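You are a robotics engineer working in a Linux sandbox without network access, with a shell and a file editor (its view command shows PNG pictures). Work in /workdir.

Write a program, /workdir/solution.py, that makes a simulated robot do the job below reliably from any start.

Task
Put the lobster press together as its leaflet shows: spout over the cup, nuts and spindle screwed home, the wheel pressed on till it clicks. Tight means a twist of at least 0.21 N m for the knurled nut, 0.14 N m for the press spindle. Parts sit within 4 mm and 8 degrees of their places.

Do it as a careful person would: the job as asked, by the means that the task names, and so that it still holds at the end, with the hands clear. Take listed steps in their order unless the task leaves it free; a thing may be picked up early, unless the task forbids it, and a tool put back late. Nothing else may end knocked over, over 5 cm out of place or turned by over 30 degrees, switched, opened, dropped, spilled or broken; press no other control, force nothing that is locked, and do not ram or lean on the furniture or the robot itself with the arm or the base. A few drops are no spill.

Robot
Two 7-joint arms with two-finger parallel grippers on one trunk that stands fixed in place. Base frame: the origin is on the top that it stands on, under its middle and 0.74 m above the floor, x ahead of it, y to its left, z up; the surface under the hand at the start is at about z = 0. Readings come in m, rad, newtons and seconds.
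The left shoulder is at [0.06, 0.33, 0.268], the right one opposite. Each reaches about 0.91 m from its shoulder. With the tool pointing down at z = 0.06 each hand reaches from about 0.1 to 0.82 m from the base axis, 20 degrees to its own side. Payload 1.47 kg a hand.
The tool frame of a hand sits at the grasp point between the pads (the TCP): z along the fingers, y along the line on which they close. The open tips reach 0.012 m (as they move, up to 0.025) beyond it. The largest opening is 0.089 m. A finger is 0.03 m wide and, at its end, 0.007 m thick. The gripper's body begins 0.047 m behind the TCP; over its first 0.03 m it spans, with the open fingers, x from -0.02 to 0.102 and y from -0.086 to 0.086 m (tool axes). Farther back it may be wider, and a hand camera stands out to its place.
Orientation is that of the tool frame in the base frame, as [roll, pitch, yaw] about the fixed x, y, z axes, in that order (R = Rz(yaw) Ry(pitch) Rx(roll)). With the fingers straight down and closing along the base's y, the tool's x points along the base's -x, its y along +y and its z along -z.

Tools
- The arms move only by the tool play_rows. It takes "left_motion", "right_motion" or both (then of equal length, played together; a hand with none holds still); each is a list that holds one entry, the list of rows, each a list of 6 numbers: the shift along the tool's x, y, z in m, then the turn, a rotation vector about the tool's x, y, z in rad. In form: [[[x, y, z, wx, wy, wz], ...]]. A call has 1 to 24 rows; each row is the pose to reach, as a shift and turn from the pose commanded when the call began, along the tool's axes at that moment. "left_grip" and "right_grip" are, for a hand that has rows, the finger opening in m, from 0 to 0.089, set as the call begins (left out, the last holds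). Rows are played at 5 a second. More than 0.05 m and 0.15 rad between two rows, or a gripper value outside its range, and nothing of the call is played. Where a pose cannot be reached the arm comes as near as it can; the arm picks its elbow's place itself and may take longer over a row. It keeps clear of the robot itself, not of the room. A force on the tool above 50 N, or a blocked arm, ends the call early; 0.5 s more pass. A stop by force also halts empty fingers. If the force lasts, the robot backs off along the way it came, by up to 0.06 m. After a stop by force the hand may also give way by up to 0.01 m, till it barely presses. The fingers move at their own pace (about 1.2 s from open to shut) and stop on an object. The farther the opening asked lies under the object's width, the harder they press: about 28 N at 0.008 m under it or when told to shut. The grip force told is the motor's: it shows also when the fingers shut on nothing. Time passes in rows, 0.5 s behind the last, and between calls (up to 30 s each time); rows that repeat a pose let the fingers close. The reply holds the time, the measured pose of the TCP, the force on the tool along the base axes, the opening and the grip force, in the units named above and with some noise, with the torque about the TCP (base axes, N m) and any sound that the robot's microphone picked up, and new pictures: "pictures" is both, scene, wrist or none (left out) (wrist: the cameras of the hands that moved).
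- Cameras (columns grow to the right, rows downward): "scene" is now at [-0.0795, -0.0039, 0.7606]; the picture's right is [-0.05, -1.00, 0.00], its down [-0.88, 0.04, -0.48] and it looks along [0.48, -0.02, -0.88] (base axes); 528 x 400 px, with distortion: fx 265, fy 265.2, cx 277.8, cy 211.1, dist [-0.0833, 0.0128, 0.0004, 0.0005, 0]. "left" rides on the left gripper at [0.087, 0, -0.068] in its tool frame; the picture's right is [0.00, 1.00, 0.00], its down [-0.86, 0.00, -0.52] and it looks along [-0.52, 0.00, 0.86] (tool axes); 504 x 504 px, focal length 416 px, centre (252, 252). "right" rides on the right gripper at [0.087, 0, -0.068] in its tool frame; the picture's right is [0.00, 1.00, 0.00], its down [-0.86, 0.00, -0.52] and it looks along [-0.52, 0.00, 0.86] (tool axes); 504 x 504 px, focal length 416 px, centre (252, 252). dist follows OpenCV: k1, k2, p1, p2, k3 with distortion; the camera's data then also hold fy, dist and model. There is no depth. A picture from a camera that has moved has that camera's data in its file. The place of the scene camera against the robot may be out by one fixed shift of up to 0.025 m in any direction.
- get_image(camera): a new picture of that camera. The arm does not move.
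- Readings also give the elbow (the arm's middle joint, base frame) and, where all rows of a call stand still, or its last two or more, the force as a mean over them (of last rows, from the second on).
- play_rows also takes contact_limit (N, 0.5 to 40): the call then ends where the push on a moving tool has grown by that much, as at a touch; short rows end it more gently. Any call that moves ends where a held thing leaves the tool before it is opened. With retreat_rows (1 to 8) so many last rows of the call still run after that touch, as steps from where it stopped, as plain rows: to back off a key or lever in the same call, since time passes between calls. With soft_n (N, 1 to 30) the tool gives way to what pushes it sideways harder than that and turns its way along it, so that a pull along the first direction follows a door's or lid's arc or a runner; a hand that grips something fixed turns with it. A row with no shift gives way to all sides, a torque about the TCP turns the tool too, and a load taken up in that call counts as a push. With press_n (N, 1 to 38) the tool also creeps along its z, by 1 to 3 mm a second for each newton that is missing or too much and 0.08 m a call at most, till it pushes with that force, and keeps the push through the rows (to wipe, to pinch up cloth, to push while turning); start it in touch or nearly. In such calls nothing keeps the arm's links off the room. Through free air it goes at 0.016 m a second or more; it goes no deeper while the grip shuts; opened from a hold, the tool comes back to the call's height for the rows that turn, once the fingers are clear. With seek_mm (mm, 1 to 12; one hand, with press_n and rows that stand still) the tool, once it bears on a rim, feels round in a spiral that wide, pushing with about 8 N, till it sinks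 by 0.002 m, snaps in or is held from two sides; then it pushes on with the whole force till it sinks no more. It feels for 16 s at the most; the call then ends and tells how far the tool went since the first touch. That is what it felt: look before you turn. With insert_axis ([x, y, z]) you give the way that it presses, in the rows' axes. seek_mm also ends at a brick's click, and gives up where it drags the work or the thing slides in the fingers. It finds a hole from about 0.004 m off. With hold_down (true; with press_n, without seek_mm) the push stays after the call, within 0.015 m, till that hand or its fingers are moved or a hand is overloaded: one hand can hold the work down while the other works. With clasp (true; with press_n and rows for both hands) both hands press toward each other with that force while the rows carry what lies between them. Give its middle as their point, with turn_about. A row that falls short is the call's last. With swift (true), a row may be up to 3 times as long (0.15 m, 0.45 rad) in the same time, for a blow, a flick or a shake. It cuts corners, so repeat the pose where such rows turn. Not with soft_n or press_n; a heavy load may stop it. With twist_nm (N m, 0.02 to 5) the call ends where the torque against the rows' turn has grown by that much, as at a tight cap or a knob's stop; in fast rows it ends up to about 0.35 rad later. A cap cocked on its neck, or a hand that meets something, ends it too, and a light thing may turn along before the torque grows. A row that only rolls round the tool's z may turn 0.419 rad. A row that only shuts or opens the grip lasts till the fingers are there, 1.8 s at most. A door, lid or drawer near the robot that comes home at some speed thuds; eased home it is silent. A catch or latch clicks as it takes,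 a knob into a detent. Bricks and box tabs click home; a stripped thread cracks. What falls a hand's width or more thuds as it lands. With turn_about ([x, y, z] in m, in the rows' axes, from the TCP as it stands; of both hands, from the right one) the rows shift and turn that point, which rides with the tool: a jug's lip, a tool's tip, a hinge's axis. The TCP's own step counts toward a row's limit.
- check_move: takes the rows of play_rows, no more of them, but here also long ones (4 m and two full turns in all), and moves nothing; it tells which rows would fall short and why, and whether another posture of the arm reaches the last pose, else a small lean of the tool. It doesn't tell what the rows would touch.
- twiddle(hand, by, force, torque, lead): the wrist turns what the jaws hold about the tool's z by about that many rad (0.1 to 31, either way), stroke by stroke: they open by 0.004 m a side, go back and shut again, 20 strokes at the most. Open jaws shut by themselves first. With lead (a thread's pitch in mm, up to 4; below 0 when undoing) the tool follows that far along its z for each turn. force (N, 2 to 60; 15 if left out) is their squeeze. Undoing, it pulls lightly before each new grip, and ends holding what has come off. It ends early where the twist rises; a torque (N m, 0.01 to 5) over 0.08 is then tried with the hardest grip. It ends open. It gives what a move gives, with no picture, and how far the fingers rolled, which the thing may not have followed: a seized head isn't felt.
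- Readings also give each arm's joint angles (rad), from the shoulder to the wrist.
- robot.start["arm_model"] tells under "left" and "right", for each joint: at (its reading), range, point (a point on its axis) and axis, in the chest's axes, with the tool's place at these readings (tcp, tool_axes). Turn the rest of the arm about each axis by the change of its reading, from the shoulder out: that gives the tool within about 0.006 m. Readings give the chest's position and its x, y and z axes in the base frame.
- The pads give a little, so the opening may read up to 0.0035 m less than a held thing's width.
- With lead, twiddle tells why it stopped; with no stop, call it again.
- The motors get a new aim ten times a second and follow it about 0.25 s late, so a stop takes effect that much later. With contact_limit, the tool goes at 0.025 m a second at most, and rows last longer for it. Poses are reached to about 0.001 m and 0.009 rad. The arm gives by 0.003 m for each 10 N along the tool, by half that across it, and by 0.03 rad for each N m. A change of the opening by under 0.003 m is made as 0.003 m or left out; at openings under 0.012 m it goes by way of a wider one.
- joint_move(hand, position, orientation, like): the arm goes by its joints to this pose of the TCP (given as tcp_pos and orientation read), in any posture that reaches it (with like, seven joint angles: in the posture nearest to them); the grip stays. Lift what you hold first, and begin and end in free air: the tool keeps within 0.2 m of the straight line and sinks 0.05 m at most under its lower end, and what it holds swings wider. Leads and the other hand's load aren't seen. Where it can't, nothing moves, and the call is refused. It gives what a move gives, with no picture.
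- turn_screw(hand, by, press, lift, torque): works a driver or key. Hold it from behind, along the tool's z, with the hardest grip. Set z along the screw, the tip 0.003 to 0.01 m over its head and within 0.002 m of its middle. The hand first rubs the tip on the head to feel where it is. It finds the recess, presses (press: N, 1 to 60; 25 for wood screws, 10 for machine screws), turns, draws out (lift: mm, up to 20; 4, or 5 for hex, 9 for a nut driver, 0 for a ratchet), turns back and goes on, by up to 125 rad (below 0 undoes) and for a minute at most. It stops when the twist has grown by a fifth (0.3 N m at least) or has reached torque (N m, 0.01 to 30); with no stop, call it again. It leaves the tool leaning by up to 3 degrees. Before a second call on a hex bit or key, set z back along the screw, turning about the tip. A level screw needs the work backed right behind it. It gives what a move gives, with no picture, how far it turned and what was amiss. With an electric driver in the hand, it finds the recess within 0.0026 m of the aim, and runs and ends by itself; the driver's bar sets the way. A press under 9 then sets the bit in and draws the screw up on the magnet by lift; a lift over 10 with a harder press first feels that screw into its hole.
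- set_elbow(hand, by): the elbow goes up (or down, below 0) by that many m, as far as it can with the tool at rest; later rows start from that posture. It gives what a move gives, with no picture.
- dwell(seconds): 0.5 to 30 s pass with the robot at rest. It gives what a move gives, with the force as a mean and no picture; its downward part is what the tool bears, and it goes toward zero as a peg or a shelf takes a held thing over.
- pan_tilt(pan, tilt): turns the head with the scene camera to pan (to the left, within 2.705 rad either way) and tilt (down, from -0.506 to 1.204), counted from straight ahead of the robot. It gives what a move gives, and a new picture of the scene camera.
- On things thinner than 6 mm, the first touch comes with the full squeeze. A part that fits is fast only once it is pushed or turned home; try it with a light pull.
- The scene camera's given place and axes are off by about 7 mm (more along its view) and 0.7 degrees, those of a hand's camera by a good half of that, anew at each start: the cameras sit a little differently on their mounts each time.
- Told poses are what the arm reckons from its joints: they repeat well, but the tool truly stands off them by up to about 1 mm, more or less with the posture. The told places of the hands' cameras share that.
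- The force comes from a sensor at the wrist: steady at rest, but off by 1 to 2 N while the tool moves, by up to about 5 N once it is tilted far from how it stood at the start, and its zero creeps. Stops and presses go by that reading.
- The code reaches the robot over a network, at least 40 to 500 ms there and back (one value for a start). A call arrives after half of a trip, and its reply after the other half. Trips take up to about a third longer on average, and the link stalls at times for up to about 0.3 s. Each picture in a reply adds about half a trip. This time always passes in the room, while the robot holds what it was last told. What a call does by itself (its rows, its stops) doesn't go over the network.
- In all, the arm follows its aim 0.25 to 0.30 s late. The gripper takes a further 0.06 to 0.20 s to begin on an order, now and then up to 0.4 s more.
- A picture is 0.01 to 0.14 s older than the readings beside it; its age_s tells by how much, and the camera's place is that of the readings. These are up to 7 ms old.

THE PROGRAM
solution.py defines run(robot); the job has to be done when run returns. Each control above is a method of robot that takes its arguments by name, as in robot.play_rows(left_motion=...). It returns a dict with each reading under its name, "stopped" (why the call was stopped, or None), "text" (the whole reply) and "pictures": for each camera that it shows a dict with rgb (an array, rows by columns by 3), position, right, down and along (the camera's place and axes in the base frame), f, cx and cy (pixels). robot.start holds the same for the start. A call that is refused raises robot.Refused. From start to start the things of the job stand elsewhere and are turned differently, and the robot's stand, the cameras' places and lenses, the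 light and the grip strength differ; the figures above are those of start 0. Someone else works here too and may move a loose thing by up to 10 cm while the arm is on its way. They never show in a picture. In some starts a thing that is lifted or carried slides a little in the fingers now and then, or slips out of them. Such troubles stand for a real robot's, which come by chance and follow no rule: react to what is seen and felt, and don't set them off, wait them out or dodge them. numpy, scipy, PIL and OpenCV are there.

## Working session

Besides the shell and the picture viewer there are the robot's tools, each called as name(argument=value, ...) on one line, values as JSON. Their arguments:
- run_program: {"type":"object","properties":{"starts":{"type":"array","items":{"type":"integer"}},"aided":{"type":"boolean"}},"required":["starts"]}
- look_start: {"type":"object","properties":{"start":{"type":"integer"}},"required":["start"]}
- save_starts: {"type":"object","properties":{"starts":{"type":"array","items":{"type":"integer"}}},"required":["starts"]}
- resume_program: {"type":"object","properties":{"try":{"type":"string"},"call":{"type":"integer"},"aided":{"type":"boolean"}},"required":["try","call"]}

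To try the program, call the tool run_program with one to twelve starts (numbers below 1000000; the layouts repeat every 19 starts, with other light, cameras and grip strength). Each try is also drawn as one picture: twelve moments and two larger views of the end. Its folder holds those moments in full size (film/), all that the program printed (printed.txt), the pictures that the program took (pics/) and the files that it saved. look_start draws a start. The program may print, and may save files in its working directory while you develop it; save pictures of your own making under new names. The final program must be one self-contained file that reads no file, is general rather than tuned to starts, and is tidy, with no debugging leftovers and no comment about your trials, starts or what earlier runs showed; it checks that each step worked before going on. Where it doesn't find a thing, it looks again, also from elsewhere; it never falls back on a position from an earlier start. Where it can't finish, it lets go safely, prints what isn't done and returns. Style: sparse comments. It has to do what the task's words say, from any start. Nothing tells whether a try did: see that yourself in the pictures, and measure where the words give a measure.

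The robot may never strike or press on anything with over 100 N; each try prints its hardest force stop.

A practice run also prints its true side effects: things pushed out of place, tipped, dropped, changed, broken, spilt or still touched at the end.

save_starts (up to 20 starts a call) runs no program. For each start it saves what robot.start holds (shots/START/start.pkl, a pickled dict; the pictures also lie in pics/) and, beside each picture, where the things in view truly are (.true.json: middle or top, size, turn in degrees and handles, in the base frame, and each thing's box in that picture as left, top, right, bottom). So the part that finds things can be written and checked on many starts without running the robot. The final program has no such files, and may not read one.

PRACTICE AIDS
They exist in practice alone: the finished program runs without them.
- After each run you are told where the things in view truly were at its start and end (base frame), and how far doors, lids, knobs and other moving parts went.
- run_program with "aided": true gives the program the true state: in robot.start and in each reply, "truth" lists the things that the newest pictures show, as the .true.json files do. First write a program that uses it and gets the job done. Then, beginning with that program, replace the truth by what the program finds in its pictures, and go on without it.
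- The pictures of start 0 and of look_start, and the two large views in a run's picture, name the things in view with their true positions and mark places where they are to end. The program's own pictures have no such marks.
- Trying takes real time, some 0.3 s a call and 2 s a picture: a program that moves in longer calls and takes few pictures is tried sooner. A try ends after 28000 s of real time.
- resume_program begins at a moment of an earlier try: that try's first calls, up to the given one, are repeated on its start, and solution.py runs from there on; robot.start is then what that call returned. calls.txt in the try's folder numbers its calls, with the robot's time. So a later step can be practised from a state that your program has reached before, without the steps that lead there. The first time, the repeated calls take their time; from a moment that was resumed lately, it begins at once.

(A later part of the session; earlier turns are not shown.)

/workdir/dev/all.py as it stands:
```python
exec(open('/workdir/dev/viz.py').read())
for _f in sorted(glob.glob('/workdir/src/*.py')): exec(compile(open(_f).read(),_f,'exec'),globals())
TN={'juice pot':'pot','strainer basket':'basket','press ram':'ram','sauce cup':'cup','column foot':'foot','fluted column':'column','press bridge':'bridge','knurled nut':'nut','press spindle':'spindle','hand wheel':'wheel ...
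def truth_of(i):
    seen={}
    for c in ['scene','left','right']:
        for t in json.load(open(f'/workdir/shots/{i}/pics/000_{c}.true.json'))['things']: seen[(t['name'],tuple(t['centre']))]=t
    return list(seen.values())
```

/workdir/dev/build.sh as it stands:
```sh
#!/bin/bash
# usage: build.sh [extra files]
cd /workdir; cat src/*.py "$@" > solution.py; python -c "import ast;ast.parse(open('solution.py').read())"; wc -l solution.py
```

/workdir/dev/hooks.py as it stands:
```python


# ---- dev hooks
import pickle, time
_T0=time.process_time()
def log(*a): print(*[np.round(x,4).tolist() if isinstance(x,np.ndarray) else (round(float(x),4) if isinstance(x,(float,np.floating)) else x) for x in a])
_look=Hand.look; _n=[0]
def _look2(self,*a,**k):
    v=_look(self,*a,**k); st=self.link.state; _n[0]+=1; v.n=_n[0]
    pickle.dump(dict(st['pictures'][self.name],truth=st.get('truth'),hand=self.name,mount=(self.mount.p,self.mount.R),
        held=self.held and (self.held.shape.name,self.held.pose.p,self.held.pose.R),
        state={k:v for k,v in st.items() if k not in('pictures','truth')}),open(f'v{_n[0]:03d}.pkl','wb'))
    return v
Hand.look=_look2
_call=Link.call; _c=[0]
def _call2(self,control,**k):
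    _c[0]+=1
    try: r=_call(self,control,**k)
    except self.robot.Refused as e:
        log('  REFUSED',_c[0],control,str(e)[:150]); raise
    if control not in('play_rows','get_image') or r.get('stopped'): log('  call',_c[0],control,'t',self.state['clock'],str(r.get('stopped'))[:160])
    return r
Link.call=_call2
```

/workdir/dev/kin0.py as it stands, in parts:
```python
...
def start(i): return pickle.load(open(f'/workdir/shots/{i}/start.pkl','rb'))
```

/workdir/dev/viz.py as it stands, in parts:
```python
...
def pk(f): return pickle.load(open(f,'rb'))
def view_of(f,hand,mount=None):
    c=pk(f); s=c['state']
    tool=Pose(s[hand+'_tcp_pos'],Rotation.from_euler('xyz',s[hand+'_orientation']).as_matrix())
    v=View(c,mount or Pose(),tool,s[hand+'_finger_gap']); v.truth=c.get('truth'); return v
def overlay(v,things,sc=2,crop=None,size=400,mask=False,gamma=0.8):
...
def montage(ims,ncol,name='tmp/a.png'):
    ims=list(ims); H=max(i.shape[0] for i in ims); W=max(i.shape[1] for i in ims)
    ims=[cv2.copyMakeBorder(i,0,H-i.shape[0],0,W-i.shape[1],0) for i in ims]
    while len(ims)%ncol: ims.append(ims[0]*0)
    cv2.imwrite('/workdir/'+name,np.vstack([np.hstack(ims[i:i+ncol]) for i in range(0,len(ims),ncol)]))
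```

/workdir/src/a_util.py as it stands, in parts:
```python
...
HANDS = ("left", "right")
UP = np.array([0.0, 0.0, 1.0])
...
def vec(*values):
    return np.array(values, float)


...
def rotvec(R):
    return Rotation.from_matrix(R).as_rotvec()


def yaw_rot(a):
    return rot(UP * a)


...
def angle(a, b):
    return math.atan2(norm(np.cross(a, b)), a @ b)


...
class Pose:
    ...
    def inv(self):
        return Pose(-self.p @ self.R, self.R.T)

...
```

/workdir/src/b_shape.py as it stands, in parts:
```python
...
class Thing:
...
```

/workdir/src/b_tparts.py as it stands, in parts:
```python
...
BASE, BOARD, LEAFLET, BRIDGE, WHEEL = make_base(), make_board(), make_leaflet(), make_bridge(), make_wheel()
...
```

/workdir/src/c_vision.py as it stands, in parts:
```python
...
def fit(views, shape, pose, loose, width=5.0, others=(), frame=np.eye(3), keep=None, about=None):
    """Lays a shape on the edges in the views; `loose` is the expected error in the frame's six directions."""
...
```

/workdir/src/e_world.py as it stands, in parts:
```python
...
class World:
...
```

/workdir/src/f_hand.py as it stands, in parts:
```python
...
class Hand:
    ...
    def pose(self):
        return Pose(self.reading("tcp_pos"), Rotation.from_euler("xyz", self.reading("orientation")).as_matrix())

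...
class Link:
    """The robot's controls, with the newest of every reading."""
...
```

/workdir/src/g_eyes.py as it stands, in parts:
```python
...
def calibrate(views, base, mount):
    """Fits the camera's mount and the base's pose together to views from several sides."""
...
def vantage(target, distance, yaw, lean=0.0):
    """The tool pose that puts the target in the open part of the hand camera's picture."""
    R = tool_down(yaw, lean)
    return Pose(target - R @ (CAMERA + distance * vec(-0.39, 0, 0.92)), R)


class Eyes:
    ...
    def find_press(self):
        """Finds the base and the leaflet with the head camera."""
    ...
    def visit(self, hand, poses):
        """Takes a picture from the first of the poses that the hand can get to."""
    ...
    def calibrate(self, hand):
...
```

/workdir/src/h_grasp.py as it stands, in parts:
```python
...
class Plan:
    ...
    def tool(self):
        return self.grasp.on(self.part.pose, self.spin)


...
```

```bash
cd /workdir; ls runs; tail -60 runs/009_start0/printed.txt | cut -c1-600; ls runs/009_start0 | head -30
```

```text
002_start1
003_start1
004_start1
005_start16
006_start2
007_start4
008_start0
008_start1
009_start0
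  call 192 play_rows t 348.7 stopped in row 5 (left hand): the force on the tool changed by as much as was asked; the commanded pose now lies on the row's line, as far along as the tool got
    down # 192 t 348.7 z 0.1927 F [-3.0, -1.3, -2.2] T [0.1, -0.05, 0.01] gap 0.0281 []
   seat [-1.0641, 0.5323, 6.0091]
    turn # 193 t 350.3 z 0.1926 F [-1.7, 0.1, 3.3] T [0.08, 0.0, 0.03] gap 0.0281 []
[0.0359, 0.3323, 5.9091] 1.51
    turn # 194 t 352.0 z 0.1922 F [-1.3, -2.6, 4.7] T [0.05, 0.04, 0.05] gap 0.0281 []
[0.4359, -0.9677, 5.5091] 0.735
    turn # 195 t 353.6 z 0.1921 F [-2.0, -4.8, 4.3] T [0.05, 0.01, 0.05] gap 0.0281 []
[-0.0641, -2.1677, 5.4091] -0.033
clock: 353.6
left_tcp_pos: [0.387, 0.133, 0.1921]
left_orientation: [-3.14, -0.023, -0.824]
left_contact_force: [-2.0, -4.8, 4.3]
left_torque: [0.05, 0.01, 0.05]
left_finger_gap: 0.0281
left_grip_force: 27.6
left_joint angles: [1.36, -0.377, -0.771, 2.423, -0.307, 0.995, -0.033]
left_elbow: [0.081, 0.409, 0.5539]
right_tcp_pos: [0.4783, -0.3697, 0.4107]
right_orientation: [-3.137, -0.002, -0.74]
right_contact_force: [-0.3, -0.6, 0.1]
right_torque: [0.08, -0.04, 0.0]
right_finger_gap: 0.0359
right_grip_force: 0.1
right_joint angles: [-0.171, -0.164, 0.066, 1.693, 0.014, 1.607, 0.635]
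right_elbow: [0.064, -0.3269, 0.5659]
left joints allow a turn about the tool's z of: [3.665, -3.316]
chest position: [-0.0001, 0.0, 0.2681]
chest axes: [[1.0, 0.0, 0.0001], [0.0, 1.0, 0.0], [-0.0001, 0.0, 1.0]]
head pan, tilt: [-0.049, 1.075]
  call 196 twiddle t 372.8 None
clock: 372.8
left_tcp_pos: [0.386, 0.1344, 0.1913]
left_orientation: [-3.129, 0.021, 2.595]
left_contact_force: [-0.2, -0.2, 0.2]
left_mean force: [-0.47, -0.66, -0.52]
left_torque: [0.02, -0.01, 0.02]
left_finger_gap: 0.0425
left_grip_force: 0.0
left_joint angles: [1.436, -0.415, -0.843, 2.426, -0.353, 1.005, -2.864]
left_elbow: [0.0871, 0.4209, 0.5499]
right_tcp_pos: [0.4783, -0.3698, 0.4107]
ri
    twiddle # 196 t 372.8 z 0.1913 F [-0.2, -0.2, 0.2] T [0.02, -0.01, 0.02] gap 0.0425 []
[-1.0641, -0.7677, 4.6091] -2.864
  call 197 twiddle t 401.1 None
clock: 401.1
left_tcp_pos: [0.3862, 0.1346, 0.1896]
left_orientation: [-3.124, 0.016, 2.878]
left_contact_force: [-0.3, -0.4, 0.1]
left_mean force: [-0.27, -0.56, 0.12]
left_torque: [0.04, -0.02, 0.01]
left_finger_gap: 0.0425
left_grip_force: 0.1
left_joint angles: [1.182, -0.33, -0.616, 2.435, -0.215, 0.97, -2.695]
left_elbow: [0.067, 0.3921, 0.559]
right_tcp_pos: [0.4783, -0.3697, 0.4107]
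right_
    twiddle # 197 t 401.1 z 0.1896 F [-0.3, -0.4, 0.1] T [0.04, -0.02, 0.01] gap 0.0425 []
[-0.8641, -0.5677, 2.9091] -2.695
calls.txt
film
film.png
pics
printed.txt
solution.py
v001.pkl
v002.pkl
v003.pkl
v004.pkl
v005.pkl
v006.pkl
v007.pkl
v008.pkl
v009.pkl
v010.pkl
v011.pkl
v012.pkl
v013.pkl
v014.pkl
v015.pkl
v016.pkl
v017.pkl
v018.pkl
v019.pkl
v020.pkl
v021.pkl
v022.pkl
v023.pkl
v024.pkl
```

View /workdir/start0/pics/000_scene.png

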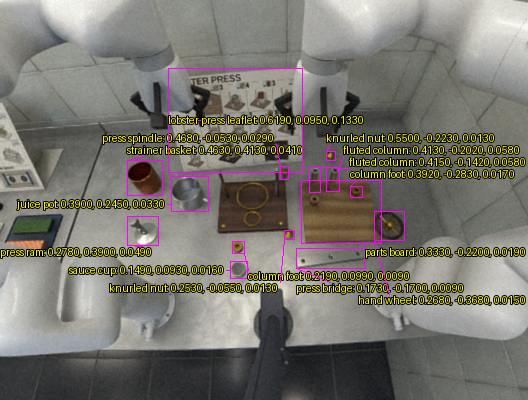

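```bash
cd /workdir; cat dev/joint.py; cat > tmp/c1.py <<'E'
exec(open('dev/all.py').read())
ims=[]
for r in ('008_start0','009_start0'):
    for n in (1,4):
        c=pk(f'runs/{r}/v{n:03d}.pkl'); print(r,n,c['hand'],c['f'],c['cx'],c['cy'],c['state'][c['hand']+'_finger_gap'],c['state'][c['hand']+'_tcp_pos'],c['state'][c['hand']+'_orientation'],c.get('age_s'))
        ims.append(c['rgb'][:,:,::-1])
montage(ims,2)
E
python tmp/c1.py; head -30 runs/009_start0/printed.txt | cut -c1-250
```

```text
def alledges(shape,eye):
    pieces=shape.creases+[p for s in shape.solids for p in s.contour(eye,shape.step)]
    return np.vstack([p[0] for p in pieces])
def joint(mk,dims,free,obs,spreads,mount_loose=0.0,dim_loose=2.0,verbose=True):
    """obs: list of dict(views,pose,loose); all views share one mount correction if mount_loose"""
    dims=dict(dims); d0=dict(dims); nd=len(free); m=np.zeros(6); ml=vec(.005,.005,.005,.01,.01,.01)*max(mount_loose,1e-6)
    X=[np.zeros(6) for o in obs]; cam0={id(v):v.pose for o in obs for v in o['views']}
    N=nd+6+6*len(obs)
    def pose_of(i,x): return nudged(obs[i]['pose'],obs[i]['pose'].p,x*obs[i]['loose'])
    def cam(v,m): return cam0[id(v)]@Pose((m*ml)[:3],rot((m*ml)[3:]))
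    for sp in spreads:
        sh=mk(dims); alts=[(mk({**dims,k:dims[k]+0.003}),0.003) for k in free]
        rows=[]
        for i,o in enumerate(obs):
            P=pose_of(i,X[i])
            for v in o['views']:
                v.pose=cam(v,m); tr=Trace(v,o.get('shape',sh),P,math.ceil(2.2*sp+1))
                if not len(tr.uv): continue
                eye=P.local(v.pose.p); A=alledges(sh,eye)
                idx=np.array([norm(A-p).argmin() for p in tr.points]); J=np.zeros((len(idx),N)); pts=tr.points
                for k,(a,e) in enumerate(alts if 'shape' not in o else []):
                    B=alledges(a,eye)
                    if B.shape!=A.shape: e=-0.003; B=alledges(mk({**dims,free[k]:dims[free[k]]+e}),eye)
                    if B.shape==A.shape: tr.points=B[idx]; J[:,k]=tr.shift(P)/e
                tr.points=pts
                for k,e in enumerate(np.eye(6)):
                    v.pose=cam(v,m+0.01*e); J[:,nd+k]=tr.shift(P)/0.01; v.pose=cam(v,m)
                    J[:,nd+6+6*i+k]=tr.shift(pose_of(i,X[i]+0.01*e))/0.01
                rows.append((tr,J))
        cur=np.r_[[dims[k]-d0[k] for k in free],m,np.concatenate(X)]; W=np.r_[np.ones(nd)/dim_loose**2,np.ones(N-nd)]
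        dx=np.zeros(N)
        for it in range(4):
            H=np.diag(W); g=-W*(cur+dx)
            for tr,J in rows:
                d,w=tr.pull(J@dx,sp); w=w*0.25/sp**2; H=H+(J.T*w)@J; g=g+J.T@(w*d)
            dx+=np.linalg.solve(H,g)
        for k,n in enumerate(free): dims[n]+=dx[k]
        m=m+dx[nd:nd+6]; X=[x+dx[nd+6+6*i:nd+12+6*i] for i,x in enumerate(X)]
    sd=np.sqrt(np.diag(np.linalg.inv(H))); sh=mk(dims); out=[]
    for i,o in enumerate(obs):
        P=pose_of(i,X[i])
        for v in o['views']: v.pose=cam(v,m)
        T=[Trace(v,o.get('shape',sh),P,3) for v in o['views']]
        out.append(Thing(o.get('shape',sh),P,sum(t.weight@t.support(P) for t in T)/(2+sum(t.weight.sum() for t in T))))
    if verbose:
        print(sh.name,', '.join(f'{k}={dims[k]:.2f}({sd[j]:.2f})' for j,k in enumerate(free)))
        if mount_loose: print('mount',(m*ml).round(4),(sd[nd:nd+6]*ml).round(4))
        print(' ',[(t.pose.p.round(4).tolist(),round(float(t.score),2)) for t in out])
    return dims,out,Pose((m*ml)[:3],rot((m*ml)[3:]))
008_start0 1 left 415.5 252.0 252.0 0.0888 [0.2777, 0.0554, 0.3308] [-3.142, 0.002, -3.14] 0.088
008_start0 4 left 415.5 252.0 252.0 0.0888 [0.2063, 0.0485, 0.318] [-3.138, -0.007, -0.025] 0.083
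009_start0 1 right 415.5 252.0 252.0 0.0888 [0.2778, 0.0556, 0.3304] [-3.142, 0.0, 3.142] 0.083
009_start0 4 left 415.5 252.0 252.0 0.0888 [0.3636, -0.0139, 0.3302] [3.142, 0.0, -1.581] 0.088
right [0.0, -0.0023, 0.0023] [0.0052, -0.002, -0.0016] [0.3872, 0.0553, 0.0] 0.0041
left [-0.0004, -0.0059, -0.0004] [-0.0118, -0.0022, -0.0021] [0.3871, 0.0547, 0.0] 0.0051
== cup right cost 0.5363 lean 0 open 0.056 0.056 cpu 0.2318
   fit1 [1.9282, 1.028, -0.9958] 0.6963
   fit2 [-0.4705, 0.1248, -1.5351] 0.7281 [0.0017, -0.0013, 1.0]
   miss [0.3848, 0.891, -0.1023]
    gripped # 23 t 55.9 z 0.031 F [-0.3, -0.5, 0.5] T [0.06, -0.05, 0.0] gap 0.0425 []
   yoff 0.8752
    lifted # 24 t 57.9 z 0.0711 F [-0.2, 0.0, -0.3] T [0.0, -0.03, 0.0] gap 0.0425 []
   inhand [-2.3272, -1.0671, 1.1914] [0.0001, -0.0338, 0.0007] 0.6743 0.7044 view 9
   base [0.8309, 0.4652, -0.4033] 0.5983 0.341
   above [0.4454, -0.4794, -0.079] [0.0038, -0.0058, 0.0023]
    above # 28 t 65.7 z 0.0663 F [-0.1, -0.2, -0.4] T [0.02, -0.01, 0.01] gap 0.0425 []
  call 30 play_rows t 68.0 stopped in row 5 (right hand): the force on the tool changed by as much as was asked; the commanded pose now lies on the row's line, as far along as the tool go
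    down # 30 t 68.0 z 0.056 F [0.0, -0.2, -0.5] T [0.03, 0.0, 0.01] gap 0.0425 []
   seat [0.0454, -0.1794, 1.621]
    open # 31 t 69.2 z 0.0558 F [-0.2, -0.2, -0.1] T [0.02, -0.02, 0.01] gap 0.0559 []
    up # 32 t 71.0 z 0.1316 F [0.0, -0.3, -0.2] T [0.03, -0.01, 0.01] gap 0.0559 []
   placed [-0.0966, 0.464, 0.1834] 0.6467 0.9575
== pot left cost 0.3263 lean 0 open 0.024 0.024 cpu 0.3582
   fit1 [-0.7522, 0.251, -0.6937] 0.6969
   fit2 [-0.3206, -0.0959, -2.4479] 0.744 [-0.0023, 0.0025, 1.0]
   miss [0.0152, -0.7076, 0.6217]
    gripped # 42 t 88.5 z 0.0579 F [0.0, 0.4, 0.0] T [-0.03, -0.02, -0.02] gap 0.0056 []
   yoff 0.736
    lifted # 43 t 90.5 z 0.098 F [-0.1, -0.2, -2.9] T [0.12, -0.09, 0.0] gap 0.0056 []
   inhand [0.9916, 0.5966, 0.348] [-0.0061, -0.0101, 0.0059] 0.7832 0.4053 view 14
   base [0.2506, 1.0162, -0.0915] 0.7077 0.317
   above [0.2615, -0.1852, -0.3622] [-0.0026, -0.0009, -0.001]
    above # 47 t 99.0 z 0.0927 F [0.0, 0.1, -2.7] T [-0.04, -0.12, 0.01] gap 0.0056 []
```

View /workdir/tmp/a.png

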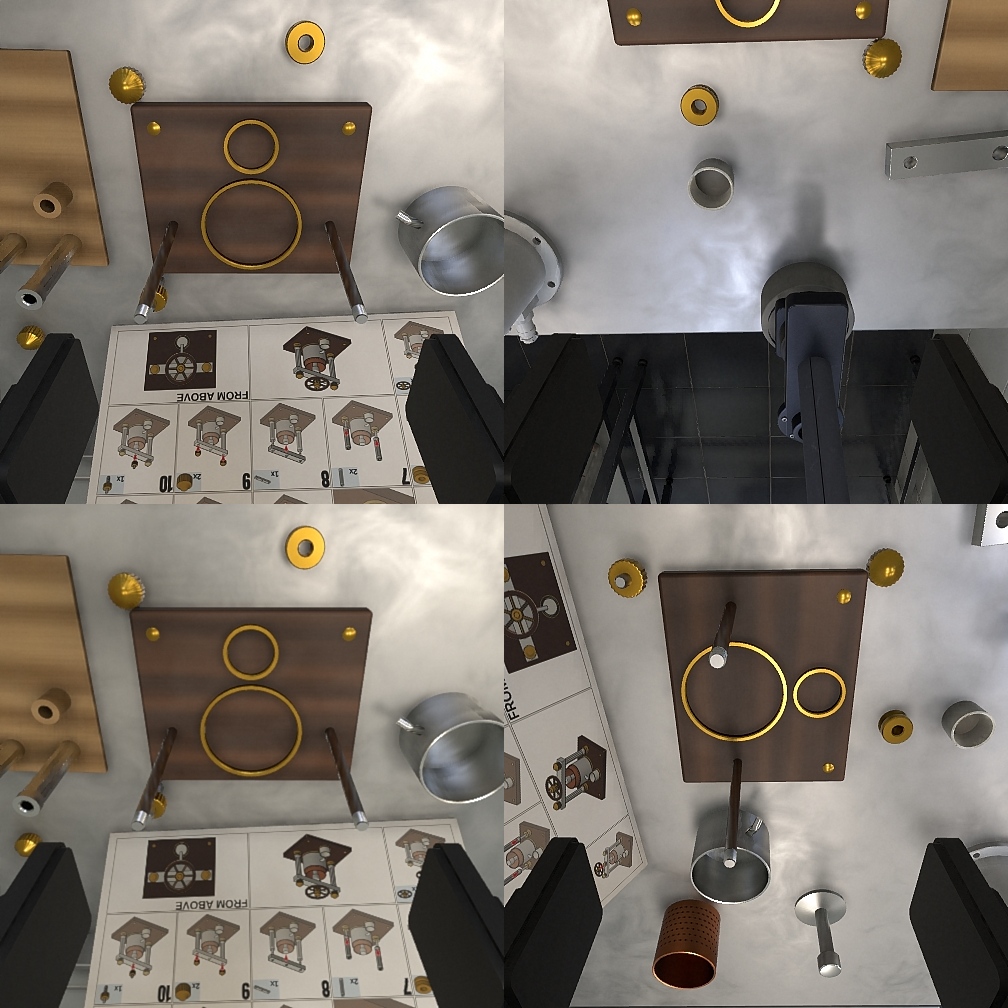

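```bash
cd /workdir; cat > tmp/c2.py <<'E'
exec(open('dev/all.py').read())
ims=[]
for i in range(19):
    s=pk(f'shots/{i}/start.pkl')
    for h in HANDS:
        c=s['pictures'][h]; tool=Pose(s[h+'_tcp_pos'],Rotation.from_euler('xyz',s[h+'_orientation']).as_matrix())
        told=Pose(c['position'],np.array([c[k] for k in ("right", "down", "along")]).T); m=tool.inv()@told
        if i<10: print(i,h,round(c['f'],1),c['cx'],c['cy'],(m.p*1000).round(1),m.R[:,2].round(4),m.R[:,0].round(4),s[h+'_finger_gap'])
        if i<10:
            im=(255*(c['rgb'][290:420,:,::-1]/255.)**0.6).astype(np.uint8); ims.append(im)
montage(ims,2)
E
python tmp/c2.py
```

```text
0 left 415.5 252.0 252.0 [ 86.3  -0.3 -68. ] [-0.5189  0.0012  0.8548] [ 1.6e-03  1.0e+00 -5.0e-04] 0.0888
0 right 415.5 252.0 252.0 [ 86.    0.5 -67.8] [-0.5185  0.0022  0.8551] [ 0.0023  1.     -0.0012] 0.0888
1 left 415.5 252.0 252.0 [ 87.3   0.1 -67.9] [-0.5169  0.0021  0.856 ] [ 0.0018  1.     -0.0014] 0.0888
1 right 415.5 252.0 252.0 [ 87.1  -0.7 -67.7] [-0.5162  0.0013  0.8565] [ 7.e-04  1.e+00 -1.e-03] 0.0888
2 left 415.5 252.0 252.0 [ 85.9  -0.4 -67.8] [-0.5163  0.0009  0.8564] [ 9.e-04  1.e+00 -4.e-04] 0.0888
2 right 415.5 252.0 252.0 [ 86.4   1.1 -67.3] [-0.5174 -0.0015  0.8557] [-7.0e-04  1.0e+00  1.3e-03] 0.0888
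3 left 415.5 252.0 252.0 [ 86.6  -0.7 -67.7] [-0.517   0.0024  0.8561] [ 0.002   1.     -0.0015] 0.0888
3 right 415.5 252.0 252.0 [ 85.8  -0.2 -67.5] [-0.5176  0.0012  0.8557] [ 2.1e-03  1.0e+00 -1.0e-04] 0.0888
4 left 415.5 252.0 252.0 [ 86.6   0.3 -67.8] [-5.163e-01  8.000e-04  8.564e-01] [-0.0028  1.     -0.0026] 0.0888
4 right 415.5 252.0 252.0 [ 87.5  -0.1 -67.7] [-5.172e-01  7.000e-04  8.559e-01] [-0.0023  1.     -0.0023] 0.0888
5 left 415.5 252.0 252.0 [ 86.9  -0.1 -68.2] [-5.160e-01 -7.000e-04  8.566e-01] [0.0011 1.     0.0016] 0.0888
5 right 415.5 252.0 252.0 [ 85.9  -0.2 -67.7] [-5.161e-01 -5.000e-04  8.566e-01] [2.e-04 1.e+00 7.e-04] 0.0888
6 left 415.5 252.0 252.0 [ 86.1   0.3 -68. ] [-0.5182 -0.      0.8553] [2.e-04 1.e+00 1.e-04] 0.0888
6 right 415.5 252.0 252.0 [ 87.2   0.7 -67.6] [-0.5186 -0.0011  0.8551] [-1.2e-03  1.0e+00  6.0e-04] 0.0888
7 left 415.5 252.0 252.0 [ 87.5   0.4 -68.1] [-5.168e-01 -3.000e-04  8.561e-01] [0.0016 1.     0.0015] 0.0888
7 right 415.5 252.0 252.0 [ 86.9  -0.9 -67.8] [-5.166e-01  6.000e-04  8.563e-01] [2.e-03 1.e+00 5.e-04] 0.0888
8 left 415.5 252.0 252.0 [ 86.2   0.2 -68. ] [-5.167e-01 -6.000e-04  8.562e-01] [0.002  1.     0.0019] 0.0888
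8 right 415.5 252.0 252.0 [ 87.6   0.3 -67.6] [-0.516  -0.0015  0.8566] [0.001  1.     0.0023] 0.0888
9 left 415.5 252.0 252.0 [ 86.5  -0.8 -68. ] [-0.5176  0.002   0.8556] [ 0.0019  1.     -0.0013] 0.0889
9 right 415.5 252.0 252.0 [ 85.8   0.2 -67.6] [-5.170e-01  7.000e-04  8.559e-01] [ 4.e-04  1.e+00 -7.e-04] 0.0889
```

View /workdir/tmp/a.png

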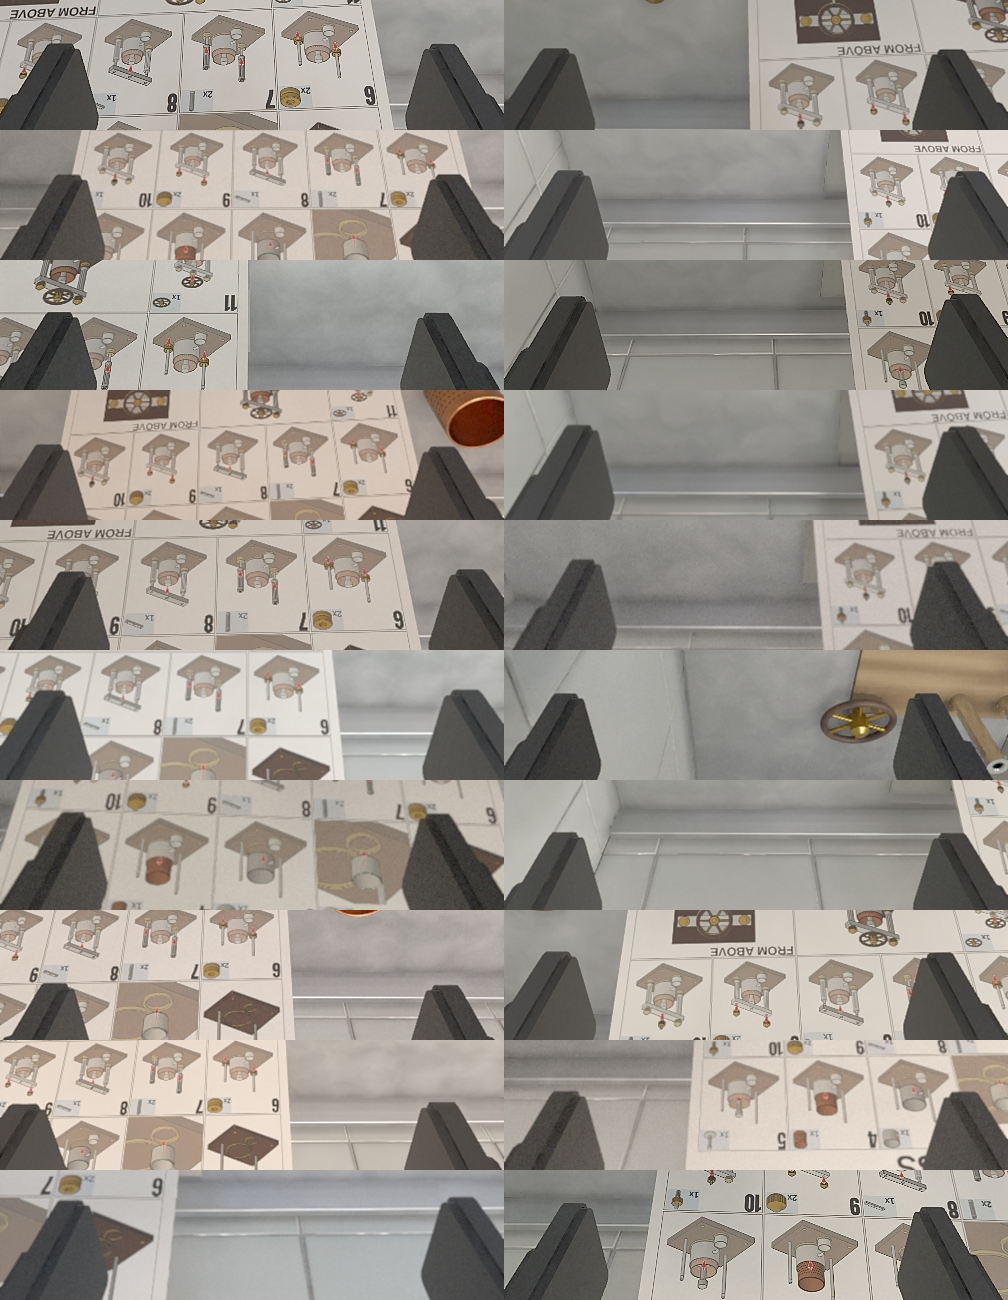

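```bash
cd /workdir; cat > tmp/c3.py <<'E'
exec(open('dev/all.py').read())
for f in sorted(glob.glob('runs/009_start0/v*.pkl'))[::2]:
    c=pk(f); s=c['state']; h=c['hand']
    tool=Pose(s[h+'_tcp_pos'],Rotation.from_euler('xyz',s[h+'_orientation']).as_matrix())
    told=Pose(c['position'],np.array([c[k] for k in ("right", "down", "along")]).T); m=tool.inv()@told
    print(f[-7:-4],h,(m.p*1000).round(1),m.R[:,2].round(4),m.R[:,0].round(4),np.round(tool.p,3),round(tool.yaw,2))
print(c['position'],c['right'],[k for k in c])
E
python tmp/c3.py
```

```text
001 right [ 85.9   0.6 -67.3] [-0.5185  0.0018  0.855 ] [ 2.6e-03  1.0e+00 -6.0e-04] [0.278 0.056 0.33 ] -3.14
003 right [ 87.1  -0.4 -67.4] [-5.156e-01 -7.000e-04  8.569e-01] [0.0011 1.     0.0015] [0.416 0.054 0.33 ] -0.02
005 left [ 87.2   0.8 -67.6] [-0.5164 -0.0011  0.8564] [9.0e-04 1.0e+00 1.7e-03] [0.431 0.054 0.33 ] -0.02
007 right [ 87.4  -0.7 -67.5] [-0.5167 -0.0012  0.8562] [0.0016 1.     0.0024] [0.147 0.092 0.143] -0.42
009 right [ 86.8  -0.3 -67.6] [-0.5161 -0.0009  0.8565] [0.0034 1.     0.0031] [0.304 0.054 0.093] -0.35
011 right [ 87.3  -1.2 -67.3] [-5.168e-01  4.000e-04  8.561e-01] [0.0023 1.     0.001 ] [0.306 0.053 0.132] -0.34
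013 left [ 86.   -0.3 -68.1] [-0.5179  0.0026  0.8554] [ 0.0011  1.     -0.0023] [0.424 0.293 0.1  ] 2.48
015 left [ 86.2   0.  -68.4] [-0.5162  0.0026  0.8565] [ 0.0015  1.     -0.0021] [0.43  0.046 0.093] 1.4
017 left [ 86.2   0.3 -67.3] [-0.5161  0.0038  0.8565] [ 0.0024  1.     -0.003 ] [0.461 0.413 0.193] 1.43
019 left [ 86.1   0.2 -67.7] [-0.5147  0.0014  0.8574] [ 1.1e-03  1.0e+00 -8.0e-04] [0.388 0.054 0.203] 1.22
021 left [ 85.9   0.8 -67.8] [-0.5157  0.0015  0.8568] [ 0.0011  1.     -0.001 ] [0.387 0.054 0.18 ] 1.22
023 left [ 86.2   0.5 -67.1] [-0.5173 -0.0013  0.8559] [0.0011 1.     0.0022] [0.278 0.39  0.142] 1.19
025 left [ 86.2   0.2 -67.9] [-0.5162  0.0017  0.8565] [ 2.300e-03  9.999e-01 -6.000e-04] [0.387 0.052 0.214] 1.23
027 right [ 86.6  -0.6 -67.5] [-0.5161 -0.0018  0.8566] [0.0013 1.     0.0029] [0.22  0.099 0.139] -0.83
029 right [ 86.7  -1.1 -66.8] [-5.180e-01 -6.000e-04  8.554e-01] [0.0021 1.     0.0021] [0.386 0.134 0.232] -0.87
031 right [ 86.7  -1.  -66.9] [-5.167e-01  8.000e-04  8.562e-01] [2.6e-03 1.0e+00 8.0e-04] [0.385 0.135 0.208] -0.87
033 right [ 86.1  -0.7 -67.6] [-5.168e-01 -1.000e-04  8.561e-01] [0.0016 1.     0.0012] [ 0.394 -0.282  0.078] -0.84
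035 right [ 86.7  -0.6 -67.8] [-5.171e-01 -1.000e-04  8.559e-01] [0.0027 1.     0.0018] [ 0.386 -0.025  0.203] -0.87
037 right [ 86.5  -0.9 -67.7] [-5.164e-01 -1.000e-04  8.564e-01] [0.0017 1.     0.0012] [ 0.415 -0.142  0.221] -0.89
039 right [ 86.7  -1.  -68.2] [-0.5173 -0.0009  0.8558] [0.0021 1.     0.0023] [0.387 0.135 0.304] -0.87
041 right [ 86.6  -0.9 -67.6] [-0.5176 -0.0014  0.8556] [0.0027 1.     0.0034] [0.385 0.136 0.309] -0.87
043 right [ 86.3  -0.7 -67.7] [-0.5169 -0.0013  0.8561] [0.002  1.     0.0026] [ 0.416 -0.201  0.151] -0.89
045 right [ 86.   -0.3 -67.9] [-0.5143 -0.0022  0.8576] [0.0025 1.     0.004 ] [ 0.386 -0.025  0.278] -0.88
047 left [ 85.7   0.7 -68.1] [-0.5169  0.0022  0.8561] [ 0.0016  1.     -0.0017] [ 0.171 -0.162  0.138] 1.66
049 left [ 86.1   0.2 -68.1] [-0.5148  0.0026  0.8573] [ 4.0e-04  1.0e+00 -2.7e-03] [0.387 0.052 0.234] 1.58
051 left [ 86.    0.4 -68.4] [-0.5151  0.0018  0.8572] [ 4.0e-04  1.0e+00 -1.7e-03] [0.389 0.053 0.272] 1.57
053 left [ 86.5   0.6 -67.9] [-0.5157  0.0012  0.8568] [ 1.4e-03  1.0e+00 -6.0e-04] [ 0.256 -0.053  0.068] 0.47
055 left [ 85.8   0.1 -67.8] [-0.5154  0.0036  0.857 ] [ 0.0032  1.     -0.0022] [0.388 0.135 0.206] 1.57
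[0.3878 0.2196 0.2751] [ 1.      0.0065 -0.0053] ['position', 'right', 'down', 'along', 'f', 'cx', 'cy', 'age_s', 'rgb', 'truth', 'hand', 'mount', 'held', 'state']
```

```bash
cd /workdir; cat > dev/p_cal.py <<'E'

def run(robot):
    link=Link(robot); world=World(); hands=[Hand(n,link,world) for n in HANDS]
    hands[0].other,hands[1].other=hands[1],hands[0]
    eyes=Eyes(link,world,hands); eyes.find_press()
    for hand in hands[::-1]:
        eyes.calibrate(hand); log(hand.name,hand.mount.p,rotvec(hand.mount.R),world.base.pose.p,world.base.pose.yaw)
        y0=hand.pose.yaw+math.pi
        for d,lean in ((0.3,0),(0.33,0.45),(0.36,-0.5)):
            for a in np.arange(6)*math.tau/6:
                target=world.base.pose((-0.01,0,0.06))
                v=eyes.visit(hand,[vantage(target,d+e,y0+a+b,lean) for e in (0,0.04) for b in (0,0.3,-0.3)])
E
dev/build.sh dev/hooks.py dev/p_cal.py
```

```text
1254 solution.py
```

run_program(starts=[3,7])

```text
start 3: the program ran to its end; ended at 251 s after 96 calls; force stops 0; side effects: none; picture: runs/010_start3/film.png
truly, at the start (base frame, m): juice pot middle [0.191, 0.04, 0.033], turned 84.0 degrees; strainer basket middle [0.564, 0.328, 0.041], turned -130.0 degrees; press ram middle [0.294, 0.277, 0.049], turned -8.0 degrees; sauce cup middle [0.278, 0.19, 0.016], turned 154.0 degrees; column foot middle [0.412, 0.194, 0.009], turned 35.0 degrees; fluted column middle [0.446, -0.128, 0.058], turned -90.0 degrees; column foot middle [0.219, -0.076, 0.009], turned 97.0 degrees; fluted column middle [0.446, -0.188, 0.058], turned -90.0 degrees; press bridge middle [0.28, -0.208, 0.017], turned -90.0 degrees; knurled nut middle [0.404, -0.373, 0.013], turned -22.0 degrees; knurled nut middle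 [0.352, -0.25, 0.021], turned 90.0 degrees; press spindle middle [0.182, -0.207, 0.029], turned -60.0 degrees; hand wheel middle [0.485, -0.279, 0.02], turned 83.0 degrees; parts board middle [0.366, -0.208, 0.019], turned -90.0 degrees; lobster press leaflet middle [0.615, 0.027, 0.133], turned -86.0 degrees
truly, at the end (base frame, m): juice pot middle [0.191, 0.04, 0.033], turned 84.0 degrees; strainer basket middle [0.564, 0.328, 0.041], turned -130.0 degrees; press ram middle [0.294, 0.277, 0.049], turned -8.0 degrees; sauce cup middle [0.278, 0.19, 0.016], turned 154.0 degrees; column foot middle [0.412, 0.194, 0.009], turned 35.0 degrees; fluted column middle [0.446, -0.128, 0.058], turned -90.0 degrees; column foot middle [0.219, -0.076, 0.009], turned 97.0 degrees; fluted column middle [0.446, -0.188, 0.058], turned -90.0 degrees; press bridge middle [0.28, -0.208, 0.017], turned -90.0 degrees; knurled nut middle [0.404, -0.373, 0.013], turned -22.0 degrees; knurled nut middle [0.352, -0.25, 0.021], turned 90.0 degrees; press spindle middle [0.182, -0.207, 0.029], turned -60.0 degrees; hand wheel middle [0.485, -0.279, 0.02], turned 83.0 degrees; lobster press leaflet middle [0.615, 0.027, 0.133], turned -86.0 degrees; parts board middle [0.366, -0.208, 0.019], turned -90.0 degrees
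right [-0.0027, -0.0018, -0.0011] [-0.005, -0.0019, 0.0034] [0.3873, 0.0545, -0.0] -0.0079
  call 18 joint_move t 45.4 None
left [0.0017, -0.0077, 0.0025] [-0.0044, 0.0012, -0.0002] [0.3862, 0.0537, 0.0001] -0.0065
  call 88 joint_move t 231.4 None
  call 91 joint_move t 238.2 None

start 7: the program ran to its end; ended at 189 s after 90 calls; force stops 0; side effects: none; picture: runs/010_start7/film.png
truly, at the start (base frame, m): juice pot middle [0.352, 0.157, 0.033], turned -173.0 degrees; strainer basket middle [0.529, 0.218, 0.041], turned -80.0 degrees; press ram middle [0.357, 0.338, 0.049], turned 87.0 degrees; sauce cup middle [0.237, 0.173, 0.016], turned -66.0 degrees; column foot middle [0.191, -0.049, 0.009], turned 27.0 degrees; fluted column middle [0.446, -0.232, 0.058], turned -90.0 degrees; column foot middle [0.251, 0.075, 0.009], turned -151.0 degrees; fluted column middle [0.446, -0.292, 0.058], turned -90.0 degrees; press bridge middle [0.297, -0.452, 0.015], turned 78.0 degrees; knurled nut middle [0.159, -0.11, 0.013], turned 159.0 degrees; knurled nut middle [0.244, -0.112, 0.013], turned 49.0 degrees; press spindle middle [0.39, -0.512, 0.029], turned 105.0 degrees; hand wheel middle [0.507, -0.393, 0.015], turned 98.0 degrees; lobster press leaflet middle [0.597, -0.072, 0.133], turned -88.0 degrees; parts board middle [0.366, -0.313, 0.019], turned -90.0 degrees
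truly, at the end (base frame, m): juice pot middle [0.352, 0.157, 0.033], turned -173.0 degrees; strainer basket middle [0.529, 0.218, 0.041], turned -80.0 degrees; press ram middle [0.357, 0.338, 0.049], turned 87.0 degrees; sauce cup middle [0.237, 0.173, 0.016], turned -66.0 degrees; column foot middle [0.191, -0.049, 0.009], turned 27.0 degrees; fluted column middle [0.446, -0.232, 0.058], turned -90.0 degrees; column foot middle [0.251, 0.075, 0.009], turned -151.0 degrees; fluted column middle [0.446, -0.292, 0.058], turned -90.0 degrees; press bridge middle [0.297, -0.452, 0.015], turned 78.0 degrees; knurled nut middle [0.159, -0.11, 0.013], turned 159.0 degrees; knurled nut middle [0.244, -0.112, 0.013], turned 49.0 degrees; press spindle middle [0.39, -0.512, 0.029], turned 105.0 degrees; hand wheel middle [0.507, -0.393, 0.015], turned 98.0 degrees; lobster press leaflet middle [0.597, -0.072, 0.133], turned -88.0 degrees; parts board middle [0.366, -0.313, 0.019], turned -90.0 degrees
right [0.001, -0.0019, -0.0017] [-0.0026, -0.0009, -0.0027] [0.3862, -0.0472, 0.0] 0.0035
  call 42 joint_move t 86.3 None
left [-0.0002, -0.0101, 0.0022] [-0.0027, -0.0005, -0.0008] [0.3862, -0.0476, 0.0] -0.0009
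```

```bash
cd /workdir; cat > dev/pnp.py <<'E'
def getview(f,mount=None):
    c=pk(f); v=view_of(f,c['hand'],mount or Pose(*c['mount'])); v.hand=c['hand']; v.q=np.array(c['state'][c['hand']+'_joint angles']); v.f_=f; return v
def pnp(v,base,shape=None):
    t=Thing(shape or BASE,base)
    for L,w in ((vec(.004,.004,.004,.01,.01,.01),6),(vec(.01,.01,.01,.03,.03,.03),2.5),(vec(.01,.01,.01,.03,.03,.03),2)):
        t=fit([v],t.shape,t.pose,L,w)
    return t
E
cat > tmp/c4.py <<'E'
exec(open('dev/all.py').read()); exec(open('dev/pnp.py').read())
run,b=sys.argv[1],Pose((float(sys.argv[2]),float(sys.argv[3]),0),yaw_rot(float(sys.argv[4])))
F=sorted(glob.glob(f'runs/{run}/v*.pkl')); M={}
for f in F: c=pk(f); M[c['hand']]=Pose(*c['mount'])
ims=[]
for f in F:
    v=getview(f,M[pk(f)['hand']]); t=pnp(v,b); d=b.inv()@t.pose
    top=d((0,0,.1))-vec(0,0,.1)
    print(f[-7:-4],v.hand[0],f'yaw {v.tool.yaw:5.2f} tilt {angle(v.tool.axis,-UP):.2f} z {v.tool.p[2]:.2f}',(d.p*1000).round(1),(rotvec(d.R)*1000).round(1),round(t.score,2),round(t.seen,2))
    if len(ims)<4 and int(f[-7:-4])%5==1: ims.append(overlay(v,[t],crop=t,size=700))
montage(ims,2)
E
python tmp/c4.py 010_start7 0.3862 -0.0474 0.001
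```

```text
001 r yaw  3.14 tilt 0.00 z 0.33 [0.1 0.2 0. ] [ 1.5 -4.3  2.9] 0.79 1.0
002 r yaw -1.58 tilt 0.01 z 0.33 [ 0.4  0.2 -0.1] [-5.8 -4.7  3. ] 0.77 1.0
003 r yaw -0.02 tilt 0.00 z 0.33 [ 0.8 -0.1  1.8] [-3.8 -9.6  3.4] 0.79 1.0
004 r yaw -0.02 tilt 0.00 z 0.27 [-0.3  0.3  0.1] [-3.8  6.9  6.2] 0.76 1.0
005 r yaw  1.03 tilt 0.00 z 0.27 [-0.7  0.  -2.1] [-8.7  1.2  2.9] 0.79 0.98
006 r yaw  2.08 tilt 0.00 z 0.27 [-0.2  0.2 -1. ] [-5.5 -6.9  3.4] 0.8 0.94
007 r yaw  3.12 tilt 0.00 z 0.27 [-0.4  0.1  0.3] [ 1.4 -4.7  2.7] 0.83 1.0
008 r yaw -2.11 tilt 0.00 z 0.27 [-0.2  0.4 -1.6] [ 6.8 -3.5  2.4] 0.8 0.96
009 r yaw -1.07 tilt 0.00 z 0.27 [ 1.1 -1.5  3. ] [-8.6 -2.1  4.7] 0.73 0.98
010 r yaw  1.03 tilt 0.45 z 0.25 [0.7 0.9 0.2] [-2.2 -8.2  1.9] 0.71 0.97
011 r yaw  2.08 tilt 0.45 z 0.25 [-0.4  0.7 -0.2] [ 1.  -1.7  5.7] 0.83 0.94
012 r yaw  3.13 tilt 0.45 z 0.25 [-1.   0.3 -0.5] [0.5 1.6 4. ] 0.78 1.0
013 r yaw -2.11 tilt 0.46 z 0.25 [ 0.3  1.7 -2.3] [ 3.2 -0.6  6.1] 0.8 0.94
014 r yaw -1.06 tilt 0.45 z 0.25 [ 0.1 -0.6  0.2] [-7.9 -3.5  0.4] 0.76 0.98
015 r yaw -0.02 tilt 0.50 z 0.32 [-0.   0.1  2. ] [-4.5  2.7  1.5] 0.87 1.0
016 r yaw  1.03 tilt 0.50 z 0.32 [-0.2 -0.2  2.8] [-10.   -0.7   0.7] 0.83 1.0
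017 r yaw  2.07 tilt 0.50 z 0.32 [-0.5 -0.1  3.7] [-10.8  -4.7   1.1] 0.83 1.0
018 r yaw  3.13 tilt 0.50 z 0.32 [-0.8 -0.4  2.4] [ 2.9 -2.8  1. ] 0.82 1.0
019 r yaw -2.11 tilt 0.50 z 0.32 [-0.4  0.1  3.4] [9.3 0.5 1. ] 0.83 1.0
020 r yaw -1.07 tilt 0.50 z 0.32 [-0.2  0.3  3. ] [5.9 4.4 2.7] 0.84 1.0
021 l yaw  1.54 tilt 0.00 z 0.33 [0.4 0.  0.6] [-7.3 -7.4 -2.6] 0.76 1.0
022 l yaw  3.10 tilt 0.01 z 0.33 [ 0.4 -0.4 -0.1] [-1.5 -6.9 -2.1] 0.79 1.0
023 l yaw -1.58 tilt 0.01 z 0.33 [-0.  -0.3  0.1] [-9.2 -1.7 -1.2] 0.76 1.0
024 l yaw -1.59 tilt 0.00 z 0.27 [-0.4  1.4 -3.9] [ 9.5  1.7 -1.8] 0.78 1.0
025 l yaw -0.53 tilt 0.00 z 0.27 [-0.2 -0.7 -0.2] [ -4.4  -8.2 -13.1] 0.69 1.0
026 l yaw  0.50 tilt 0.01 z 0.27 [-0.3  0.  -0.3] [-7.7 -4.6  6. ] 0.71 1.0
027 l yaw  1.56 tilt 0.00 z 0.27 [-0.5 -1.1 -2.7] [-19.1  -2.9  -2.2] 0.75 1.0
028 l yaw  2.60 tilt 0.01 z 0.27 [-0.1 -0.8 -1.2] [-7.8 -8.9 -1.2] 0.8 0.96
029 l yaw -2.63 tilt 0.00 z 0.27 [ 0.   0.2 -1.3] [ 3.5 -8.3 -2.2] 0.81 0.96
030 l yaw -1.88 tilt 0.45 z 0.25 [-0.4  1.3 -1.4] [-1.4  1.2 -1.7] 0.83 0.97
031 l yaw  0.81 tilt 0.45 z 0.25 [1.1 0.8 1.4] [  2.4 -10.6  -0.8] 0.74 0.99
032 l yaw  1.56 tilt 0.45 z 0.25 [ 0.8 -0.8  0.1] [-9.7 -9.2 -1.3] 0.7 1.0
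033 l yaw  2.61 tilt 0.46 z 0.25 [ 0.3 -0.2  0.4] [ 0.6 -2.8  0.3] 0.74 0.95
034 l yaw -2.64 tilt 0.45 z 0.25 [ 1.2  1.5 -2.8] [ 5.6 -5.3  1.2] 0.76 0.96
035 l yaw -1.59 tilt 0.50 z 0.32 [ 0.5 -0.   3.8] [12.  -2.5 -0.6] 0.85 1.0
036 l yaw -0.54 tilt 0.50 z 0.32 [0.4 0.  2.4] [ 1.9  1.5 -1.9] 0.86 1.0
037 l yaw  0.51 tilt 0.50 z 0.32 [-0.6 -0.   1.4] [-7.2  0.9 -3.6] 0.86 1.0
038 l yaw  1.26 tilt 0.50 z 0.32 [-1.2 -0.3  2.7] [-24.    0.4  -5.4] 0.84 1.0
039 l yaw -2.63 tilt 0.49 z 0.32 [-0.4  0.1  3.1] [ 3.4 -4.4 -1.1] 0.83 1.0
```

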